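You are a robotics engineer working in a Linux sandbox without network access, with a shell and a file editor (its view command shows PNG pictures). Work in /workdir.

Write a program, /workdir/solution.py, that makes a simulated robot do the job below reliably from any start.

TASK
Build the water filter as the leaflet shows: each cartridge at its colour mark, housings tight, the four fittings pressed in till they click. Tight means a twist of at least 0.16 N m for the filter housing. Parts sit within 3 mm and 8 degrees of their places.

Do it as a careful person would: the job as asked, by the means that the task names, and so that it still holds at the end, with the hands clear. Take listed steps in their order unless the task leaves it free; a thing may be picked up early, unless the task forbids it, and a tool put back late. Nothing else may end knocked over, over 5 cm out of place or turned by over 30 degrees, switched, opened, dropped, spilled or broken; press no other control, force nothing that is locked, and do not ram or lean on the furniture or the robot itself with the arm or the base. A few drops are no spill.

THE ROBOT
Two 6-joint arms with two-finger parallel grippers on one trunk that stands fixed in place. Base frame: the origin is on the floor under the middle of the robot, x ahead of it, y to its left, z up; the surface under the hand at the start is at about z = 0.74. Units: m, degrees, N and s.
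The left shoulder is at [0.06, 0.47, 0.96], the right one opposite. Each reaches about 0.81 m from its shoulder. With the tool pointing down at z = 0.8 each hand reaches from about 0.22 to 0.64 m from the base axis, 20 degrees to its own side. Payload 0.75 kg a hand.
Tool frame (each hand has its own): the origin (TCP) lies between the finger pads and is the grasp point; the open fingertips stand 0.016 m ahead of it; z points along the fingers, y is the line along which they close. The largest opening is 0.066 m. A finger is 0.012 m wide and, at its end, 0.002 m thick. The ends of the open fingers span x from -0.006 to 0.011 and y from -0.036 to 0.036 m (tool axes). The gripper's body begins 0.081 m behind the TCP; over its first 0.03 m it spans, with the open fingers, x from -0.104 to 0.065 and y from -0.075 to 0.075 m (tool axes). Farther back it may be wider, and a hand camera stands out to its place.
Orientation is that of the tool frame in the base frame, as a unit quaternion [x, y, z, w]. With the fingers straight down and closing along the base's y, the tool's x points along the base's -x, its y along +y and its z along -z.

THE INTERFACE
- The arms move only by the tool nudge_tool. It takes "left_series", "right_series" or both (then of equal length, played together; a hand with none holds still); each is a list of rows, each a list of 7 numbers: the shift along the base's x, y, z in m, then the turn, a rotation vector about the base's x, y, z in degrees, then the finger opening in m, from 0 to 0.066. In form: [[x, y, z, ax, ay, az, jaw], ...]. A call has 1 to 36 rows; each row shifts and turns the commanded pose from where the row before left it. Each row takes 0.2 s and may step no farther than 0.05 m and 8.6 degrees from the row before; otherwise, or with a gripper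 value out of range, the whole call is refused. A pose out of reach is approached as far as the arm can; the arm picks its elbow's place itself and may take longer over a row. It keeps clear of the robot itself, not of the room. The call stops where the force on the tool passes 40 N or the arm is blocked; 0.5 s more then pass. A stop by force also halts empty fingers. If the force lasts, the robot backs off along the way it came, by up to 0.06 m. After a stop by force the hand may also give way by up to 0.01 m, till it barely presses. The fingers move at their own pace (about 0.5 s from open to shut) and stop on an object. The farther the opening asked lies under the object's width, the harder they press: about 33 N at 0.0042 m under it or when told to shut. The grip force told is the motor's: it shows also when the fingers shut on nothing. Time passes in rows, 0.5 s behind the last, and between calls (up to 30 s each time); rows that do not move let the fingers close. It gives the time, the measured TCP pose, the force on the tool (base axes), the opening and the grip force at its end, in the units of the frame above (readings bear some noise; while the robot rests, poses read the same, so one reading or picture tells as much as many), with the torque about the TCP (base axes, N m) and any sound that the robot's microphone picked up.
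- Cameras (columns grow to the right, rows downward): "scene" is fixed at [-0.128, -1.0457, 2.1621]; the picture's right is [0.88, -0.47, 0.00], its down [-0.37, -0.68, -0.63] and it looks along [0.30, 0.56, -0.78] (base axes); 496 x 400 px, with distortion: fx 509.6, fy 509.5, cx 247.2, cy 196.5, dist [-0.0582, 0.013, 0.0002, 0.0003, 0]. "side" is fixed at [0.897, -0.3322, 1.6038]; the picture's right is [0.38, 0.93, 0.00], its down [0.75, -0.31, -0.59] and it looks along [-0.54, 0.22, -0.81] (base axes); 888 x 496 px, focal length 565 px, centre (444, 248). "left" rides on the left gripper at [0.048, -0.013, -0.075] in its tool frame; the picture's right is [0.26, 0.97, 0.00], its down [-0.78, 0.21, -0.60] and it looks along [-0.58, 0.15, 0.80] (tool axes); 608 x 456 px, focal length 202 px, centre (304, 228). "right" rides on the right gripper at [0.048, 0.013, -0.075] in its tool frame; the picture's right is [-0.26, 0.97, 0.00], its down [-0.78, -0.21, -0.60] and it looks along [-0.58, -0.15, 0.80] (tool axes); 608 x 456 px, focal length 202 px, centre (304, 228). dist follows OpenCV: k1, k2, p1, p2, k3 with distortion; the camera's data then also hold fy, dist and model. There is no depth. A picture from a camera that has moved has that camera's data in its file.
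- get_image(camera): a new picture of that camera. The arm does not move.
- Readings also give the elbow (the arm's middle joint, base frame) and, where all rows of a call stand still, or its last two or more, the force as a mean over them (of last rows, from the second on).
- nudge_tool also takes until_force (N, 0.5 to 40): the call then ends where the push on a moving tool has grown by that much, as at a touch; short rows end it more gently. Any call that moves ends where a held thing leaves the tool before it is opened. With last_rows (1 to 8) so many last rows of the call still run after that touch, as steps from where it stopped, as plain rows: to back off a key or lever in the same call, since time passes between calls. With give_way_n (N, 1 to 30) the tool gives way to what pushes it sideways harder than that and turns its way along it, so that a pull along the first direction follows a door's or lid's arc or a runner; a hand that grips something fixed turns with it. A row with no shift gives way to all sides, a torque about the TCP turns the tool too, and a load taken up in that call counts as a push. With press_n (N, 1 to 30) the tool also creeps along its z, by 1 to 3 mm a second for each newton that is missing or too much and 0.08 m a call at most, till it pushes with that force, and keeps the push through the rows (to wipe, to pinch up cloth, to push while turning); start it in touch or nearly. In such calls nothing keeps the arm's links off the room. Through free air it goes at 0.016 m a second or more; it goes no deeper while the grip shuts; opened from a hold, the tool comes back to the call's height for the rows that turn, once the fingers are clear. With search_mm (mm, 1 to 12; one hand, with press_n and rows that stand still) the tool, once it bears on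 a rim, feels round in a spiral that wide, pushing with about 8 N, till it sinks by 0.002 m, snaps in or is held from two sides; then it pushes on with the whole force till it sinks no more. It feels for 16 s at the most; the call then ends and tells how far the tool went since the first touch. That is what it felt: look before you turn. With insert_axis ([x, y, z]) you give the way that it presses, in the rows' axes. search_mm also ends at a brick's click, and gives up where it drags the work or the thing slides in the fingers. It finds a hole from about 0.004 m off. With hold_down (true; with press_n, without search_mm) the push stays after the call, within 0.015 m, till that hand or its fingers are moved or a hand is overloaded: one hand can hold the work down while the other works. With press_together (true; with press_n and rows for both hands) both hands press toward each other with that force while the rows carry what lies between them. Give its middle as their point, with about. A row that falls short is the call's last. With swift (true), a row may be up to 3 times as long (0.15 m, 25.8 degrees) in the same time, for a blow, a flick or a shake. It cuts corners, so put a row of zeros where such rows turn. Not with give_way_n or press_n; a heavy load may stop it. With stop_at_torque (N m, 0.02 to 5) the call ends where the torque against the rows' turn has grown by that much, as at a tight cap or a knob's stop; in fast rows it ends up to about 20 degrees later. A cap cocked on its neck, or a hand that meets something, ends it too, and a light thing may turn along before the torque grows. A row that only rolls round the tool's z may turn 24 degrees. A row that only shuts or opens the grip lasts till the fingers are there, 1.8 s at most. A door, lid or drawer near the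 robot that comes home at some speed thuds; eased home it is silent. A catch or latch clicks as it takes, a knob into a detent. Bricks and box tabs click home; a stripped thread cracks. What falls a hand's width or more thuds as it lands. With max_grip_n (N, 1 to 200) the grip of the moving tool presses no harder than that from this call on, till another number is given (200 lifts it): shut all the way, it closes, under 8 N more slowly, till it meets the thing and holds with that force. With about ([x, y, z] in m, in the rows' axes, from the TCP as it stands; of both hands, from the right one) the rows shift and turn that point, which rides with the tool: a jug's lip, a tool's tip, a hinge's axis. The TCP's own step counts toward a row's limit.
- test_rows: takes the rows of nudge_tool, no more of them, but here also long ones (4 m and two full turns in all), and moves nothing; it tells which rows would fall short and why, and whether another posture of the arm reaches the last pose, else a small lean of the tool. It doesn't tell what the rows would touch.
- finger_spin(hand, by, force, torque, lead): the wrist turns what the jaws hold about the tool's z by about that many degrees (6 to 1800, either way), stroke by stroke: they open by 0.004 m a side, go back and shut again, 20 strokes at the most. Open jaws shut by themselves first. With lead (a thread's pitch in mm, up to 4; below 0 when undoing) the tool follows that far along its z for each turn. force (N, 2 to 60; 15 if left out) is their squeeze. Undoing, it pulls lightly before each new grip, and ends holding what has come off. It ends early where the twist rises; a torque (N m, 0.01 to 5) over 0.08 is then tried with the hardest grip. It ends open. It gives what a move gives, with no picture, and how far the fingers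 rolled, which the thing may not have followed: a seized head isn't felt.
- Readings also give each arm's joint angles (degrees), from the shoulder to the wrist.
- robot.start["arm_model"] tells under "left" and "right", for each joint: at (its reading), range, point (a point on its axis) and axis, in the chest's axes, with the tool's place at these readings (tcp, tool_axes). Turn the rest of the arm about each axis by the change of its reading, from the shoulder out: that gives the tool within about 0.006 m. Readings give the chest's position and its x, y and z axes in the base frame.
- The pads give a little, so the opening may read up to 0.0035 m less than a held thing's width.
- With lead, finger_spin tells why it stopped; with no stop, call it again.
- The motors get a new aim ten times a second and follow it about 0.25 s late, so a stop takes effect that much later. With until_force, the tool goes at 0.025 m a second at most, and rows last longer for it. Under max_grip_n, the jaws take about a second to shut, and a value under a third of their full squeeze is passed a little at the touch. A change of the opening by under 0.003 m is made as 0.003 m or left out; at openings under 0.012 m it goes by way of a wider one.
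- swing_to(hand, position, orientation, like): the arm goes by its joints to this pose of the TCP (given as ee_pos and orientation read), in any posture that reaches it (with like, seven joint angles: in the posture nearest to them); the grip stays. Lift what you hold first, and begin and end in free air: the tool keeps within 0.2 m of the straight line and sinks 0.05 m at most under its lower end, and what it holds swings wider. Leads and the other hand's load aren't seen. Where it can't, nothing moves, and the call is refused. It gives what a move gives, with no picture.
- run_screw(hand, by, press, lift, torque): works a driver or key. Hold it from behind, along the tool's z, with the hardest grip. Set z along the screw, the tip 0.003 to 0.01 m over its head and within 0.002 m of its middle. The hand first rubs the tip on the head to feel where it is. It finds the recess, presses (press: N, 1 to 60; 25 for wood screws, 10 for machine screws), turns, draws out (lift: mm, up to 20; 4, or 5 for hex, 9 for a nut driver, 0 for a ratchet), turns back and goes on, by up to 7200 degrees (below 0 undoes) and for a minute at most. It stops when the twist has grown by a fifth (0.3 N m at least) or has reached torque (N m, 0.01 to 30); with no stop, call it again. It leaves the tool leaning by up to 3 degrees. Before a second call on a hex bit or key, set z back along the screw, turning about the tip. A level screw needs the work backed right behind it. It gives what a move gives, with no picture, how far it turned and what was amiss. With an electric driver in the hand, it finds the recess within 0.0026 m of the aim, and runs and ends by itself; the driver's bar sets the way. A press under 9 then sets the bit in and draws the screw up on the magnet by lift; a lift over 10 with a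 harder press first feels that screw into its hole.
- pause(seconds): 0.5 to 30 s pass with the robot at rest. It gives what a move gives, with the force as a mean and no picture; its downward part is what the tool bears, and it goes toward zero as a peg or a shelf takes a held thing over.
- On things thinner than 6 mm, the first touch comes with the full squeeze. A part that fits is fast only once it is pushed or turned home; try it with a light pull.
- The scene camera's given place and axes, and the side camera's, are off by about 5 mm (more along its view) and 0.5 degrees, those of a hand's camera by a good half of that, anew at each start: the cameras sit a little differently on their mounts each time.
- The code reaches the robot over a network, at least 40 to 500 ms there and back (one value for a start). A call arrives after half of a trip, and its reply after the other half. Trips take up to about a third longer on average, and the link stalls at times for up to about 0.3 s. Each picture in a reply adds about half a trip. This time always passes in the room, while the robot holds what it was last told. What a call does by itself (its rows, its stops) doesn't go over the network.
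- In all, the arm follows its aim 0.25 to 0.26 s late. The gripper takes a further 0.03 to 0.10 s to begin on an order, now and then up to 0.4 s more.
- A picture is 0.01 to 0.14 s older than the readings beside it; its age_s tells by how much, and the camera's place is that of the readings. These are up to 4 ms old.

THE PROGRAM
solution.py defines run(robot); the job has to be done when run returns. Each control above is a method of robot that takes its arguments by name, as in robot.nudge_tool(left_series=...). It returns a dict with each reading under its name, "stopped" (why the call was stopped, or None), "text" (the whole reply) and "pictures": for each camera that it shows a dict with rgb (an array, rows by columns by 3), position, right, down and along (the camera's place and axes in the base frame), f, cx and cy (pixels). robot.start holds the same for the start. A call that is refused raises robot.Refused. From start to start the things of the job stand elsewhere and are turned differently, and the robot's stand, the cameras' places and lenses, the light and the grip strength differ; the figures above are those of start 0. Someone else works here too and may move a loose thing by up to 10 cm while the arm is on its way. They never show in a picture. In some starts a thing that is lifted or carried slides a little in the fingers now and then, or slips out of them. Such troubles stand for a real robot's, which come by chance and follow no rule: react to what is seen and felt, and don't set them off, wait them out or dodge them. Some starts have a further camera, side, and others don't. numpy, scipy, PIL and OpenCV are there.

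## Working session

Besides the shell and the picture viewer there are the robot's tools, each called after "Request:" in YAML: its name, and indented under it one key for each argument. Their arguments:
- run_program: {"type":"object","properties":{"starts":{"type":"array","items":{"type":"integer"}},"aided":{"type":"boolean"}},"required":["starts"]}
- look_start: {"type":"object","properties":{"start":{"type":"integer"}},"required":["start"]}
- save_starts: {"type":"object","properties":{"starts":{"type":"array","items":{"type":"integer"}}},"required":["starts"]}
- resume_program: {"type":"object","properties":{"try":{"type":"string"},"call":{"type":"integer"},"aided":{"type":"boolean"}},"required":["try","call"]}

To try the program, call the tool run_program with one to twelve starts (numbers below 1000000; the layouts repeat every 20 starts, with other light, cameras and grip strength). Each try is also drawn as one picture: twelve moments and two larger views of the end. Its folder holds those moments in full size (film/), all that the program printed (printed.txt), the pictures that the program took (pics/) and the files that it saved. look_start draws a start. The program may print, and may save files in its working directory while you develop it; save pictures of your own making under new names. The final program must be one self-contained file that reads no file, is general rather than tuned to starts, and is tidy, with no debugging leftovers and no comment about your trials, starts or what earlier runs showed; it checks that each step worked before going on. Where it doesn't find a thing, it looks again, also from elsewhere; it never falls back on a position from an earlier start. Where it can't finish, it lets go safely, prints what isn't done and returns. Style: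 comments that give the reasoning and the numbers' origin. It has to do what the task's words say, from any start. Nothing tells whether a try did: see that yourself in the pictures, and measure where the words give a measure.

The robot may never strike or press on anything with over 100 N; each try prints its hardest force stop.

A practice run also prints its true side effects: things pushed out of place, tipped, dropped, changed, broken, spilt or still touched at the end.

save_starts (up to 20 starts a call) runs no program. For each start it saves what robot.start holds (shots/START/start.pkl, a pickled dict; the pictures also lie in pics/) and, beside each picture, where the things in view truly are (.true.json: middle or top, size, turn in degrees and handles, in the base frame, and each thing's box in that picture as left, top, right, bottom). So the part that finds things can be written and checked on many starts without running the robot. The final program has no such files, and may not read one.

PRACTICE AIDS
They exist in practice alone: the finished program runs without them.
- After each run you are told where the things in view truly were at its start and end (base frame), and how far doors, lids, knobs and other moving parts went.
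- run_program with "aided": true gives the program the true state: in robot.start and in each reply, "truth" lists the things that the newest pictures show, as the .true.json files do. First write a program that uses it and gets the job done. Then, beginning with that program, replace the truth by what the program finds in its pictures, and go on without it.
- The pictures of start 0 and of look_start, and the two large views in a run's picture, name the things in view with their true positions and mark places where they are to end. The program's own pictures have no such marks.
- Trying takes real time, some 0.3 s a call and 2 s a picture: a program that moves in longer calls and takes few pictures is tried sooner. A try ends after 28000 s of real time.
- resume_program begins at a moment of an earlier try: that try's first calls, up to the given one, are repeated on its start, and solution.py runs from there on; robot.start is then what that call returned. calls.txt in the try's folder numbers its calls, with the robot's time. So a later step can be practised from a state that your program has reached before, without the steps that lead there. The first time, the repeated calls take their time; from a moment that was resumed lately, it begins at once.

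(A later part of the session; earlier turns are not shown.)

Request:
run_program:
  starts: [80,81,85,86,87,89,90,91,95,97,98,99]
  aided: true

```text
start 80: the program ran to its end; ended at 1652 s after 595 calls; force stops 0; side effects: none; picture: runs/033_start80/film.png
truly, at the start (base frame, m): housing seal middle [0.321, -0.002, 0.765], turned -90.0 degrees; white sediment cartridge middle [0.425, 0.189, 0.793], turned 14.0 degrees; blue end plug middle [0.3, 0.262, 0.763], turned -130.0 degrees; housing seal middle [0.321, -0.09, 0.765], turned -90.0 degrees; black carbon cartridge middle [0.409, 0.321, 0.793], turned 151.0 degrees; blue end plug middle [0.364, 0.055, 0.763], turned -105.0 degrees; housing seal middle [0.321, -0.178, 0.765], turned -90.0 degrees; orange scale cartridge middle [0.431, 0.128, 0.793], turned -18.0 degrees; blue end plug middle [0.387, 0.249, 0.763], turned 130.0 degrees; filter housing middle [0.504, 0.13, 0.779], turned -89.0 degrees; filter housing middle [0.539, 0.252, 0.779], turned -1.0 degrees; filter housing middle [0.469, -0.311, 0.779], turned 57.0 degrees; chrome spout middle [0.511, -0.43, 0.822], turned -90.0 degrees; black handwheel middle [0.386, -0.117, 0.761], turned -110.0 degrees; inlet elbow middle [0.326, -0.454, 0.759], turned 94.0 degrees; flow meter middle [0.367, -0.317, 0.769], turned 68.0 degrees
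truly, at the end (base frame, m): housing seal middle [0.506, 0.026, 0.787], turned -68.0 degrees; white sediment cartridge middle [0.506, 0.026, 0.829], turned 14.0 degrees; blue end plug middle [0.506, -0.147, 0.871], turned -72.0 degrees; housing seal middle [0.507, -0.147, 0.787], turned -94.0 degrees; black carbon cartridge middle [0.506, -0.061, 0.829], turned 36.0 degrees; blue end plug middle [0.506, -0.061, 0.871], turned -114.0 degrees; housing seal middle [0.506, -0.06, 0.787], turned 112.0 degrees; orange scale cartridge middle [0.506, -0.148, 0.829], turned -60.0 degrees; blue end plug middle [0.506, 0.026, 0.871], turned 80.0 degrees; filter housing middle [0.506, 0.026, 0.84], turned 118.0 degrees; filter housing middle [0.507, -0.148, 0.84], turned -40.0 degrees; filter housing middle [0.506, -0.061, 0.84], turned 147.0 degrees; chrome spout middle [0.524, -0.251, 0.856], turned -85.0 degrees; black handwheel middle [0.459, -0.221, 0.801], turned -102.0 degrees; inlet elbow middle [0.438, -0.017, 0.804], turned -88.0 degrees; flow meter middle [0.447, -0.105, 0.801], turned -90.0 degrees
The filter is built.

start 81: the program ran to its end; ended at 1462 s after 567 calls; force stops 0; side effects: none; picture: runs/033_start81/film.png
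truly, at the start (base frame, m): housing seal middle [0.321, 0.198, 0.765], turned -90.0 degrees; white sediment cartridge middle [0.408, 0.399, 0.793], turned -90.0 degrees; blue end plug middle [0.328, 0.259, 0.763], turned -14.0 degrees; housing seal middle [0.321, 0.11, 0.765], turned -90.0 degrees; black carbon cartridge middle [0.408, 0.473, 0.793], turned -90.0 degrees; blue end plug middle [0.628, 0.369, 0.752], turned 168.0 degrees; housing seal middle [0.321, 0.022, 0.765], turned -90.0 degrees; orange scale cartridge middle [0.392, 0.289, 0.793], turned 79.0 degrees; blue end plug middle [0.452, 0.308, 0.763], turned -161.0 degrees; filter housing middle [0.511, 0.335, 0.8], turned -90.0 degrees; filter housing middle [0.556, 0.437, 0.777], turned -98.0 degrees; filter housing middle [0.628, -0.297, 0.768], turned 124.0 degrees; chrome spout middle [0.511, -0.23, 0.822], turned -90.0 degrees; black handwheel middle [0.399, 0.024, 0.761], turned -86.0 degrees; inlet elbow middle [0.349, -0.156, 0.759], turned 124.0 degrees; flow meter middle [0.564, -0.094, 0.769], turned -60.0 degrees
truly, at the end (base frame, m): housing seal middle [0.509, 0.14, 0.787], turned 22.0 degrees; white sediment cartridge middle [0.508, 0.226, 0.829], turned -110.0 degrees; blue end plug middle [0.508, 0.139, 0.871], turned -4.0 degrees; housing seal middle [0.509, 0.226, 0.787], turned -155.0 degrees; black carbon cartridge middle [0.508, 0.139, 0.829], turned -161.0 degrees; blue end plug middle [0.508, 0.053, 0.871], turned 109.0 degrees; housing seal middle [0.508, 0.053, 0.787], turned -47.0 degrees; orange scale cartridge middle [0.508, 0.053, 0.829], turned 29.0 degrees; blue end plug middle [0.508, 0.227, 0.871], turned 178.0 degrees; filter housing middle [0.508,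 0.139, 0.84], turned -122.0 degrees; filter housing middle [0.508, 0.226, 0.84], turned 109.0 degrees; filter housing middle [0.508, 0.052, 0.84], turned 71.0 degrees; chrome spout middle [0.525, -0.051, 0.856], turned -83.0 degrees; black handwheel middle [0.46, -0.02, 0.801], turned -83.0 degrees; inlet elbow middle [0.44, 0.184, 0.804], turned -90.0 degrees; flow meter middle [0.448, 0.096, 0.801], turned -92.0 degrees
The filter is built.

start 85: the program ran to its end; ended at 1351 s after 494 calls; force stops 0; side effects: none; picture: runs/033_start85/film.png
truly, at the start (base frame, m): housing seal middle [0.321, 0.098, 0.765], turned -90.0 degrees; white sediment cartridge middle [0.376, 0.313, 0.793], turned 51.0 degrees; blue end plug middle [0.444, 0.231, 0.763], turned 15.0 degrees; housing seal middle [0.321, 0.01, 0.765], turned -90.0 degrees; black carbon cartridge middle [0.424, 0.411, 0.793], turned -153.0 degrees; blue end plug middle [0.308, 0.247, 0.763], turned -36.0 degrees; housing seal middle [0.321, -0.078, 0.765], turned -90.0 degrees; orange scale cartridge middle [0.381, 0.182, 0.793], turned 178.0 degrees; blue end plug middle [0.333, 0.176, 0.763], turned -105.0 degrees; filter housing middle [0.511, 0.235, 0.8], turned -90.0 degrees; filter housing middle [0.505, 0.321, 0.779], turned 30.0 degrees; filter housing middle [0.558, -0.207, 0.777], turned 50.0 degrees; chrome spout middle [0.511, -0.33, 0.822], turned -90.0 degrees; black handwheel middle [0.466, -0.192, 0.761], turned 129.0 degrees; inlet elbow middle [0.466, -0.273, 0.759], turned -89.0 degrees; flow meter middle [0.368, -0.179, 0.769], turned 7.0 degrees
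truly, at the end (base frame, m): housing seal middle [0.507, 0.04, 0.787], turned 133.0 degrees; white sediment cartridge middle [0.505, 0.127, 0.829], turned 49.0 degrees; blue end plug middle [0.506, 0.04, 0.871], turned 6.0 degrees; housing seal middle [0.505, 0.127, 0.787], turned -75.0 degrees; black carbon cartridge middle [0.507, 0.04, 0.829], turned 141.0 degrees; blue end plug middle [0.508, -0.047, 0.871], turned 43.0 degrees; housing seal middle [0.509, -0.047, 0.787], turned -144.0 degrees; orange scale cartridge middle [0.508, -0.047, 0.829], turned 117.0 degrees; blue end plug middle [0.505, 0.127, 0.871], turned -84.0 degrees; filter housing middle [0.507, 0.04, 0.84], turned -70.0 degrees; filter housing middle [0.505, 0.127, 0.84], turned 103.0 degrees; filter housing middle [0.509, -0.047, 0.84], turned -130.0 degrees; chrome spout middle [0.525, -0.15, 0.856], turned -88.0 degrees; black handwheel middle [0.462, -0.121, 0.801], turned -10.0 degrees; inlet elbow middle [0.438, 0.082, 0.804], turned -89.0 degrees; flow meter middle [0.448, -0.005, 0.801], turned -91.0 degrees
The filter is built.

start 86: the program ran to its end; ended at 473 s after 171 calls; force stops 0; side effects: none; picture: runs/033_start86/film.png
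truly, at the start (base frame, m): housing seal middle [0.371, 0.148, 0.765], turned -90.0 degrees; white sediment cartridge middle [0.52, 0.377, 0.793], turned -94.0 degrees; blue end plug middle [0.412, 0.367, 0.763], turned -79.0 degrees; housing seal middle [0.371, 0.06, 0.765], turned -90.0 degrees; black carbon cartridge middle [0.469, 0.449, 0.793], turned -96.0 degrees; blue end plug middle [0.466, 0.33, 0.763], turned -108.0 degrees; housing seal middle [0.371, -0.028, 0.765], turned -90.0 degrees; orange scale cartridge middle [0.437, 0.262, 0.793], turned 158.0 degrees; blue end plug middle [0.337, 0.397, 0.763], turned -8.0 degrees; filter housing middle [0.584, 0.296, 0.779], turned -2.0 degrees; filter housing middle [0.612, 0.391, 0.778], turned 76.0 degrees; filter housing middle [0.561, -0.165, 0.8], turned -90.0 degrees; chrome spout middle [0.561, -0.28, 0.822], turned -90.0 degrees; black handwheel middle [0.318, -0.231, 0.755], turned 26.0 degrees; inlet elbow middle [0.503, -0.183, 0.759], turned 71.0 degrees; flow meter middle [0.405, -0.306, 0.769], turned 162.0 degrees
truly, at the end (base frame, m): housing seal middle [0.56, 0.088, 0.787], turned -137.0 degrees; white sediment cartridge middle [0.52, 0.377, 0.793], turned -94.0 degrees; blue end plug middle [0.412, 0.367, 0.763], turned -79.0 degrees; housing seal middle [0.56, 0.175, 0.787], turned -75.0 degrees; black carbon cartridge middle [0.469, 0.449, 0.793], turned -96.0 degrees; blue end plug middle [0.466, 0.33, 0.763], turned -108.0 degrees; housing seal middle [0.56, 0.001, 0.787], turned -102.0 degrees; orange scale cartridge middle [0.437, 0.262, 0.793], turned 158.0 degrees; blue end plug middle [0.337, 0.397, 0.763], turned -8.0 degrees; filter housing middle [0.584, 0.296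, 0.779], turned -2.0 degrees; filter housing middle [0.613, 0.391, 0.778], turned 76.0 degrees; filter housing middle [0.561, -0.165, 0.8], turned -90.0 degrees; chrome spout middle [0.561, -0.28, 0.822], turned -90.0 degrees; black handwheel middle [0.318, -0.231, 0.755], turned 25.0 degrees; inlet elbow middle [0.503, -0.183, 0.759], turned 71.0 degrees; flow meter middle [0.405, -0.306, 0.769], turned 162.0 degrees

start 87: the program ran to its end; ended at 567 s after 193 calls; force stops 0; side effects: none; picture: runs/033_start87/film.png
truly, at the start (base frame, m): housing seal middle [0.321, 0.198, 0.765], turned -90.0 degrees; white sediment cartridge middle [0.408, 0.399, 0.793], turned -90.0 degrees; blue end plug middle [0.583, 0.327, 0.752], turned 172.0 degrees; housing seal middle [0.321, 0.11, 0.765], turned -90.0 degrees; black carbon cartridge middle [0.304, 0.468, 0.793], turned 36.0 degrees; blue end plug middle [0.348, 0.391, 0.763], turned -52.0 degrees; housing seal middle [0.321, 0.022, 0.765], turned -90.0 degrees; orange scale cartridge middle [0.408, 0.325, 0.793], turned -90.0 degrees; blue end plug middle [0.645, 0.385, 0.752], turned -83.0 degrees; filter housing middle [0.511, 0.335, 0.8], turned -90.0 degrees; filter housing middle [0.511, 0.435, 0.8], turned -90.0 degrees; filter housing middle [0.472, -0.124, 0.779], turned 38.0 degrees; chrome spout middle [0.511, -0.23, 0.822], turned -90.0 degrees; black handwheel middle [0.348, -0.269, 0.761], turned 15.0 degrees; inlet elbow middle [0.546, -0.193, 0.759], turned 1.0 degrees; flow meter middle [0.374, -0.215, 0.769], turned 96.0 degrees
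truly, at the end (base frame, m): housing seal middle [0.51, 0.138, 0.787], turned -158.0 degrees; white sediment cartridge middle [0.408, 0.399, 0.793], turned -90.0 degrees; blue end plug middle [0.583, 0.327, 0.752], turned 172.0 degrees; housing seal middle [0.51, 0.225, 0.787], turned -61.0 degrees; black carbon cartridge middle [0.304, 0.468, 0.793], turned 36.0 degrees; blue end plug middle [0.348, 0.391, 0.763], turned -52.0 degrees; housing seal middle [0.51, 0.051, 0.787], turned 123.0 degrees; orange scale cartridge middle [0.408, 0.325, 0.793], turned -90.0 degrees; blue end plug middle [0.645, 0.385, 0.752], turned -83.0 degrees; filter housing middle [0.511, 0.335, 0.8], turned -90.0 degrees; filter housing middle [0.511, 0.435, 0.8], turned -90.0 degrees; filter housing middle [0.472, -0.124, 0.779], turned 38.0 degrees; chrome spout middle [0.511, -0.23, 0.822], turned -90.0 degrees; black handwheel middle [0.348, -0.269, 0.761], turned 15.0 degrees; inlet elbow middle [0.546, -0.193, 0.759], turned 1.0 degrees; flow meter middle [0.374, -0.215, 0.769], turned 96.0 degrees

start 89: the program ran to its end; ended at 477 s after 177 calls; force stops 0; side effects: none; picture: runs/033_start89/film.png
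truly, at the start (base frame, m): housing seal middle [0.421, 0.148, 0.765], turned -90.0 degrees; white sediment cartridge middle [0.508, 0.349, 0.793], turned -90.0 degrees; blue end plug middle [0.641, 0.349, 0.763], turned -93.0 degrees; housing seal middle [0.421, 0.06, 0.765], turned -90.0 degrees; black carbon cartridge middle [0.488, 0.457, 0.793], turned 22.0 degrees; blue end plug middle [0.419, 0.34, 0.763], turned 66.0 degrees; housing seal middle [0.421, -0.028, 0.765], turned -90.0 degrees; orange scale cartridge middle [0.527, 0.294, 0.793], turned 105.0 degrees; blue end plug middle [0.394, 0.392, 0.763], turned -20.0 degrees; filter housing middle [0.611, 0.285, 0.8], turned -90.0 degrees; filter housing middle [0.579, 0.421, 0.779], turned 76.0 degrees; filter housing middle [0.562, -0.257, 0.779], turned 0.0 degrees; chrome spout middle [0.611, -0.28, 0.822], turned -90.0 degrees; black handwheel middle [0.664, -0.186, 0.761], turned -142.0 degrees; inlet elbow middle [0.5, 0.148, 0.759], turned -67.0 degrees; flow meter middle [0.58, -0.188, 0.769], turned 80.0 degrees
truly, at the end (base frame, m): housing seal middle [0.61, 0.088, 0.787], turned -107.0 degrees; white sediment cartridge middle [0.508, 0.349, 0.793], turned -90.0 degrees; blue end plug middle [0.641, 0.349, 0.763], turned -93.0 degrees; housing seal middle [0.61, 0.175, 0.787], turned -78.0 degrees; black carbon cartridge middle [0.488, 0.457, 0.793], turned 22.0 degrees; blue end plug middle [0.419, 0.34, 0.763], turned 66.0 degrees; housing seal middle [0.611, 0.001, 0.787], turned -116.0 degrees; orange scale cartridge middle [0.527, 0.294, 0.793], turned 105.0 degrees; blue end plug middle [0.394, 0.392, 0.763], turned -20.0 degrees; filter housing middle [0.611, 0.285, 0.8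], turned -90.0 degrees; filter housing middle [0.579, 0.421, 0.779], turned 76.0 degrees; filter housing middle [0.562, -0.257, 0.779], turned 0.0 degrees; chrome spout middle [0.611, -0.28, 0.822], turned -90.0 degrees; black handwheel middle [0.664, -0.186, 0.761], turned -142.0 degrees; inlet elbow middle [0.5, 0.148, 0.759], turned -67.0 degrees; flow meter middle [0.58, -0.188, 0.769], turned 80.0 degrees

start 90: the program ran to its end; ended at 449 s after 167 calls; force stops 0; side effects: none; picture: runs/033_start90/film.png
truly, at the start (base frame, m): housing seal middle [0.321, -0.002, 0.765], turned -90.0 degrees; white sediment cartridge middle [0.383, 0.202, 0.793], turned 91.0 degrees; blue end plug middle [0.357, 0.138, 0.763], turned -34.0 degrees; housing seal middle [0.321, -0.09, 0.765], turned -90.0 degrees; black carbon cartridge middle [0.362, 0.308, 0.793], turned 149.0 degrees; blue end plug middle [0.309, 0.189, 0.763], turned -157.0 degrees; housing seal middle [0.321, -0.178, 0.765], turned -90.0 degrees; orange scale cartridge middle [0.385, 0.043, 0.793], turned 178.0 degrees; blue end plug middle [0.297, 0.255, 0.763], turned -138.0 degrees; filter housing middle [0.555, 0.183, 0.778], turned 44.0 degrees; filter housing middle [0.547, 0.264, 0.778], turned 86.0 degrees; filter housing middle [0.51, -0.318, 0.779], turned -6.0 degrees; chrome spout middle [0.511, -0.43, 0.822], turned -90.0 degrees; black handwheel middle [0.343, -0.328, 0.761], turned 68.0 degrees; inlet elbow middle [0.447, -0.376, 0.759], turned 146.0 degrees; flow meter middle [0.326, -0.256, 0.769], turned 71.0 degrees
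truly, at the end (base frame, m): housing seal middle [0.511, 0.025, 0.787], turned 177.0 degrees; white sediment cartridge middle [0.383, 0.202, 0.793], turned 91.0 degrees; blue end plug middle [0.357, 0.138, 0.763], turned -34.0 degrees; housing seal middle [0.51, -0.149, 0.787], turned -116.0 degrees; black carbon cartridge middle [0.362, 0.308, 0.793], turned 149.0 degrees; blue end plug middle [0.309, 0.189, 0.763], turned -157.0 degrees; housing seal middle [0.516, -0.065, 0.802], turned 157.0 degrees; orange scale cartridge middle [0.385, 0.043, 0.793], turned 178.0 degrees; blue end plug middle [0.297, 0.255, 0.763], turned -138.0 degrees; filter housing middle [0.555, 0.184, 0.778], turned 45.0 degrees; filter housing middle [0.547, 0.264, 0.778], turned 85.0 degrees; filter housing middle [0.51, -0.318, 0.779], turned -6.0 degrees; chrome spout middle [0.511, -0.43, 0.822], turned -90.0 degrees; black handwheel middle [0.343, -0.328, 0.761], turned 68.0 degrees; inlet elbow middle [0.447, -0.376, 0.759], turned 146.0 degrees; flow meter middle [0.326, -0.256, 0.769], turned 71.0 degrees

start 91: the program ran to its end; ended at 1170 s after 401 calls; force stops 0; side effects: none; picture: runs/033_start91/film.png
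truly, at the start (base frame, m): housing seal middle [0.421, 0.048, 0.765], turned -90.0 degrees; white sediment cartridge middle [0.547, 0.268, 0.793], turned 172.0 degrees; blue end plug middle [0.499, 0.075, 0.763], turned 106.0 degrees; housing seal middle [0.421, -0.04, 0.765], turned -90.0 degrees; black carbon cartridge middle [0.526, 0.368, 0.793], turned -79.0 degrees; blue end plug middle [0.504, 0.185, 0.763], turned 175.0 degrees; housing seal middle [0.421, -0.128, 0.765], turned -90.0 degrees; orange scale cartridge middle [0.443, 0.124, 0.793], turned -133.0 degrees; blue end plug middle [0.549, 0.185, 0.763], turned 90.0 degrees; filter housing middle [0.64, 0.205, 0.779], turned 31.0 degrees; filter housing middle [0.611, 0.285, 0.8], turned -90.0 degrees; filter housing middle [0.666, -0.31, 0.777], turned -144.0 degrees; chrome spout middle [0.611, -0.38, 0.822], turned -90.0 degrees; black handwheel middle [0.513, -0.305, 0.761], turned -105.0 degrees; inlet elbow middle [0.414, -0.363, 0.759], turned 90.0 degrees; flow meter middle [0.383, -0.191, 0.769], turned -129.0 degrees
truly, at the end (base frame, m): housing seal middle [0.421, 0.048, 0.765], turned -90.0 degrees; white sediment cartridge middle [0.547, 0.268, 0.793], turned 172.0 degrees; blue end plug middle [0.499, 0.075, 0.763], turned 106.0 degrees; housing seal middle [0.421, -0.04, 0.765], turned -90.0 degrees; black carbon cartridge middle [0.526, 0.368, 0.793], turned -79.0 degrees; blue end plug middle [0.504, 0.185, 0.763], turned 175.0 degrees; housing seal middle [0.616, -0.015, 0.803], turned -14.0 degrees; orange scale cartridge middle [0.443, 0.124, 0.793], turned -133.0 degrees; blue end plug middle [0.549, 0.185, 0.763], turned 90.0 degrees; filter housing middle [0.64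, 0.205, 0.779], turned 31.0 degrees; filter housing middle [0.611, 0.285, 0.8], turned -90.0 degrees; filter housing middle [0.666, -0.31, 0.777], turned -144.0 degrees; chrome spout middle [0.611, -0.38, 0.822], turned -90.0 degrees; black handwheel middle [0.513, -0.305, 0.761], turned -105.0 degrees; inlet elbow middle [0.414, -0.363, 0.759], turned 90.0 degrees; flow meter middle [0.383, -0.191, 0.769], turned -129.0 degrees
Stopped: the seal is not to be found.
Not done: orange cartridge, plug, plug, plug, housing, housing, housing, black cartridge, seal, seal, seal, white cartridge, handwheel, elbow, meter, spout

start 95: the program ran to its end; ended at 483 s after 198 calls; force stops 0; side effects: none; picture: runs/033_start95/film.png
truly, at the start (base frame, m): housing seal middle [0.371, 0.198, 0.765], turned -90.0 degrees; white sediment cartridge middle [0.428, 0.419, 0.793], turned -1.0 degrees; blue end plug middle [0.392, 0.33, 0.763], turned 9.0 degrees; housing seal middle [0.371, 0.11, 0.765], turned -90.0 degrees; black carbon cartridge middle [0.439, 0.51, 0.793], turned 51.0 degrees; blue end plug middle [0.308, 0.346, 0.753], turned -93.0 degrees; housing seal middle [0.371, 0.022, 0.765], turned -90.0 degrees; orange scale cartridge middle [0.458, 0.325, 0.793], turned -90.0 degrees; blue end plug middle [0.343, 0.414, 0.763], turned -164.0 degrees; filter housing middle [0.628, 0.354, 0.776], turned 35.0 degrees; filter housing middle [0.592, 0.453, 0.778], turned 20.0 degrees; filter housing middle [0.476, -0.133, 0.779], turned 71.0 degrees; chrome spout middle [0.561, -0.23, 0.822], turned -90.0 degrees; black handwheel middle [0.434, -0.214, 0.761], turned 162.0 degrees; inlet elbow middle [0.509, -0.251, 0.759], turned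 -177.0 degrees; flow meter middle [0.609, -0.218, 0.769], turned -42.0 degrees
truly, at the end (base frame, m): housing seal middle [0.56, 0.138, 0.787], turned -112.0 degrees; white sediment cartridge middle [0.428, 0.419, 0.793], turned -1.0 degrees; blue end plug middle [0.392, 0.33, 0.763], turned 9.0 degrees; housing seal middle [0.56, 0.225, 0.787], turned -84.0 degrees; black carbon cartridge middle [0.439, 0.51, 0.793], turned 51.0 degrees; blue end plug middle [0.308, 0.346, 0.753], turned -93.0 degrees; housing seal middle [0.56, 0.051, 0.787], turned -25.0 degrees; orange scale cartridge middle [0.458, 0.325, 0.793], turned -90.0 degrees; blue end plug middle [0.343, 0.414, 0.763], turned -164.0 degrees; filter housing middle [0.629, 0.354, 0.776], turned 35.0 degrees; filter housing middle [0.592, 0.453, 0.778], turned 20.0 degrees; filter housing middle [0.476, -0.133, 0.779], turned 71.0 degrees; chrome spout middle [0.561, -0.23, 0.822], turned -90.0 degrees; black handwheel middle [0.434, -0.214, 0.761], turned 162.0 degrees; inlet elbow middle [0.509, -0.251, 0.759], turned -177.0 degrees; flow meter middle [0.609, -0.218, 0.769], turned -42.0 degrees

start 97: the program ran to its end; ended at 236 s after 78 calls; force stops 0; side effects: none; picture: runs/033_start97/film.png
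truly, at the start (base frame, m): housing seal middle [0.421, 0.198, 0.765], turned -90.0 degrees; white sediment cartridge middle [0.502, 0.384, 0.793], turned 144.0 degrees; blue end plug middle [0.359, 0.361, 0.753], turned -87.0 degrees; housing seal middle [0.421, 0.11, 0.765], turned -90.0 degrees; black carbon cartridge middle [0.453, 0.592, 0.758], turned 3.0 degrees; blue end plug middle [0.387, 0.258, 0.763], turned 102.0 degrees; housing seal middle [0.421, 0.022, 0.765], turned -90.0 degrees; orange scale cartridge middle [0.475, 0.283, 0.793], turned 139.0 degrees; blue end plug middle [0.508, 0.444, 0.763], turned 114.0 degrees; filter housing middle [0.611, 0.335, 0.8], turned -90.0 degrees; filter housing middle [0.588, 0.429, 0.779], turned -40.0 degrees; filter housing middle [0.529, -0.152, 0.779], turned 43.0 degrees; chrome spout middle [0.611, -0.23, 0.822], turned -90.0 degrees; black handwheel middle [0.501, -0.262, 0.761], turned -94.0 degrees; inlet elbow middle [0.675, -0.2, 0.755], turned 18.0 degrees; flow meter middle [0.679, -0.157, 0.758], turned 84.0 degrees
truly, at the end (base frame, m): housing seal middle [0.421, 0.198, 0.765], turned -90.0 degrees; white sediment cartridge middle [0.502, 0.384, 0.793], turned 144.0 degrees; blue end plug middle [0.359, 0.361, 0.753], turned -87.0 degrees; housing seal middle [0.421, 0.11, 0.765], turned -90.0 degrees; black carbon cartridge middle [0.453, 0.592, 0.758], turned 3.0 degrees; blue end plug middle [0.387, 0.258, 0.763], turned 102.0 degrees; housing seal middle [0.421, 0.022, 0.765], turned -90.0 degrees; orange scale cartridge middle [0.475, 0.283, 0.793], turned 139.0 degrees; blue end plug middle [0.508, 0.444, 0.763], turned 114.0 degrees; filter housing middle [0.611, 0.335, 0.8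], turned -90.0 degrees; filter housing middle [0.588, 0.429, 0.779], turned -40.0 degrees; filter housing middle [0.529, -0.152, 0.779], turned 43.0 degrees; chrome spout middle [0.611, -0.23, 0.822], turned -90.0 degrees; black handwheel middle [0.501, -0.262, 0.761], turned -94.0 degrees; inlet elbow middle [0.675, -0.2, 0.755], turned 18.0 degrees; flow meter middle [0.679, -0.157, 0.758], turned 84.0 degrees
Stopped: the elbow is not to be found.
Not done: orange cartridge, plug, plug, plug, housing, housing, housing, black cartridge, seal, seal, seal, white cartridge, handwheel, elbow, meter, spout

start 98: the program ran to its end; ended at 1446 s after 503 calls; force stops 0; side effects: none; picture: runs/033_start98/film.png
truly, at the start (base frame, m): housing seal middle [0.421, 0.048, 0.765], turned -90.0 degrees; white sediment cartridge middle [0.508, 0.249, 0.793], turned -90.0 degrees; blue end plug middle [0.444, 0.257, 0.763], turned -35.0 degrees; housing seal middle [0.421, -0.04, 0.765], turned -90.0 degrees; black carbon cartridge middle [0.433, 0.355, 0.793], turned 163.0 degrees; blue end plug middle [0.652, 0.295, 0.763], turned -29.0 degrees; housing seal middle [0.421, -0.128, 0.765], turned -90.0 degrees; orange scale cartridge middle [0.49, 0.164, 0.793], turned 168.0 degrees; blue end plug middle [0.391, 0.215, 0.763], turned -122.0 degrees; filter housing middle [0.645, 0.182, 0.778], turned 63.0 degrees; filter housing middle [0.593, 0.289, 0.779], turned 34.0 degrees; filter housing middle [0.607, -0.27, 0.779], turned 15.0 degrees; chrome spout middle [0.611, -0.38, 0.822], turned -90.0 degrees; black handwheel middle [0.507, -0.408, 0.761], turned 32.0 degrees; inlet elbow middle [0.492, 0.051, 0.759], turned 137.0 degrees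; flow meter middle [0.667, -0.342, 0.769], turned -164.0 degrees
truly, at the end (base frame, m): housing seal middle [0.61, 0.075, 0.787], turned -86.0 degrees; white sediment cartridge middle [0.508, 0.249, 0.793], turned -90.0 degrees; blue end plug middle [0.444, 0.257, 0.763], turned -35.0 degrees; housing seal middle [0.618, -0.078, 0.801], turned -30.0 degrees; black carbon cartridge middle [0.433, 0.355, 0.793], turned 164.0 degrees; blue end plug middle [0.652, 0.295, 0.763], turned -29.0 degrees; housing seal middle [0.61, -0.012, 0.787], turned -115.0 degrees; orange scale cartridge middle [0.49, 0.164, 0.793], turned 169.0 degrees; blue end plug middle [0.391, 0.215, 0.763], turned -122.0 degrees; filter housing middle [0.645, 0.182, 0.778], turned 63.0 degrees; filter housing middle [0.593, 0.289, 0.779], turned 34.0 degrees; filter housing middle [0.607, -0.27, 0.779], turned 15.0 degrees; chrome spout middle [0.611, -0.38, 0.822], turned -90.0 degrees; black handwheel middle [0.507, -0.408, 0.761], turned 33.0 degrees; inlet elbow middle [0.492, 0.051, 0.759], turned 137.0 degrees; flow meter middle [0.667, -0.342, 0.769], turned -164.0 degrees
Stopped: the seal is not to be found.
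Not done: orange cartridge, plug, plug, plug, housing, housing, housing, black cartridge, seal, white cartridge, handwheel, elbow, meter, spout

start 99: the program ran to its end; ended at 1965 s after 649 calls; force stops 0; side effects: none; picture: runs/033_start99/film.png
truly, at the start (base frame, m): housing seal middle [0.421, 0.048, 0.765], turned -90.0 degrees; white sediment cartridge middle [0.5, 0.26, 0.793], turned -10.0 degrees; blue end plug middle [0.385, 0.173, 0.763], turned 0.0 degrees; housing seal middle [0.421, -0.04, 0.765], turned -90.0 degrees; black carbon cartridge middle [0.406, 0.369, 0.793], turned -15.0 degrees; blue end plug middle [0.442, 0.192, 0.763], turned 34.0 degrees; housing seal middle [0.421, -0.128, 0.765], turned -90.0 degrees; orange scale cartridge middle [0.531, 0.202, 0.793], turned -10.0 degrees; blue end plug middle [0.394, 0.266, 0.763], turned -111.0 degrees; filter housing middle [0.645, 0.217, 0.778], turned 67.0 degrees; filter housing middle [0.611, 0.285, 0.8], turned -90.0 degrees; filter housing middle [0.611, -0.265, 0.8], turned -90.0 degrees; chrome spout middle [0.611, -0.38, 0.822], turned -90.0 degrees; black handwheel middle [0.487, -0.132, 0.761], turned -6.0 degrees; inlet elbow middle [0.451, -0.368, 0.759], turned -172.0 degrees; flow meter middle [0.522, -0.315, 0.769], turned 113.0 degrees
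truly, at the end (base frame, m): housing seal middle [0.608, 0.076, 0.787], turned -107.0 degrees; white sediment cartridge middle [0.608, 0.076, 0.829], turned 39.0 degrees; blue end plug middle [0.608, 0.076, 0.871], turned -37.0 degrees; housing seal middle [0.608, -0.097, 0.787], turned -45.0 degrees; black carbon cartridge middle [0.608, -0.011, 0.829], turned -119.0 degrees; blue end plug middle [0.609, -0.098, 0.871], turned 68.0 degrees; housing seal middle [0.608, -0.011, 0.787], turned -51.0 degrees; orange scale cartridge middle [0.608, -0.098, 0.829], turned -107.0 degrees; blue end plug middle [0.608, -0.011, 0.871], turned 160.0 degrees; filter housing middle [0.607, 0.076, 0.84], turned -176.0 degrees; filter housing middle [0.608, -0.011, 0.84], turned -51.0 degrees; filter housing middle [0.608, -0.098, 0.84], turned -50.0 degrees; chrome spout middle [0.623, -0.201, 0.856], turned -89.0 degrees; black handwheel middle [0.56, -0.171, 0.801], turned -6.0 degrees; inlet elbow middle [0.539, 0.033, 0.804], turned -88.0 degrees; flow meter middle [0.548, -0.055, 0.801], turned -91.0 degrees
The filter is built.
```

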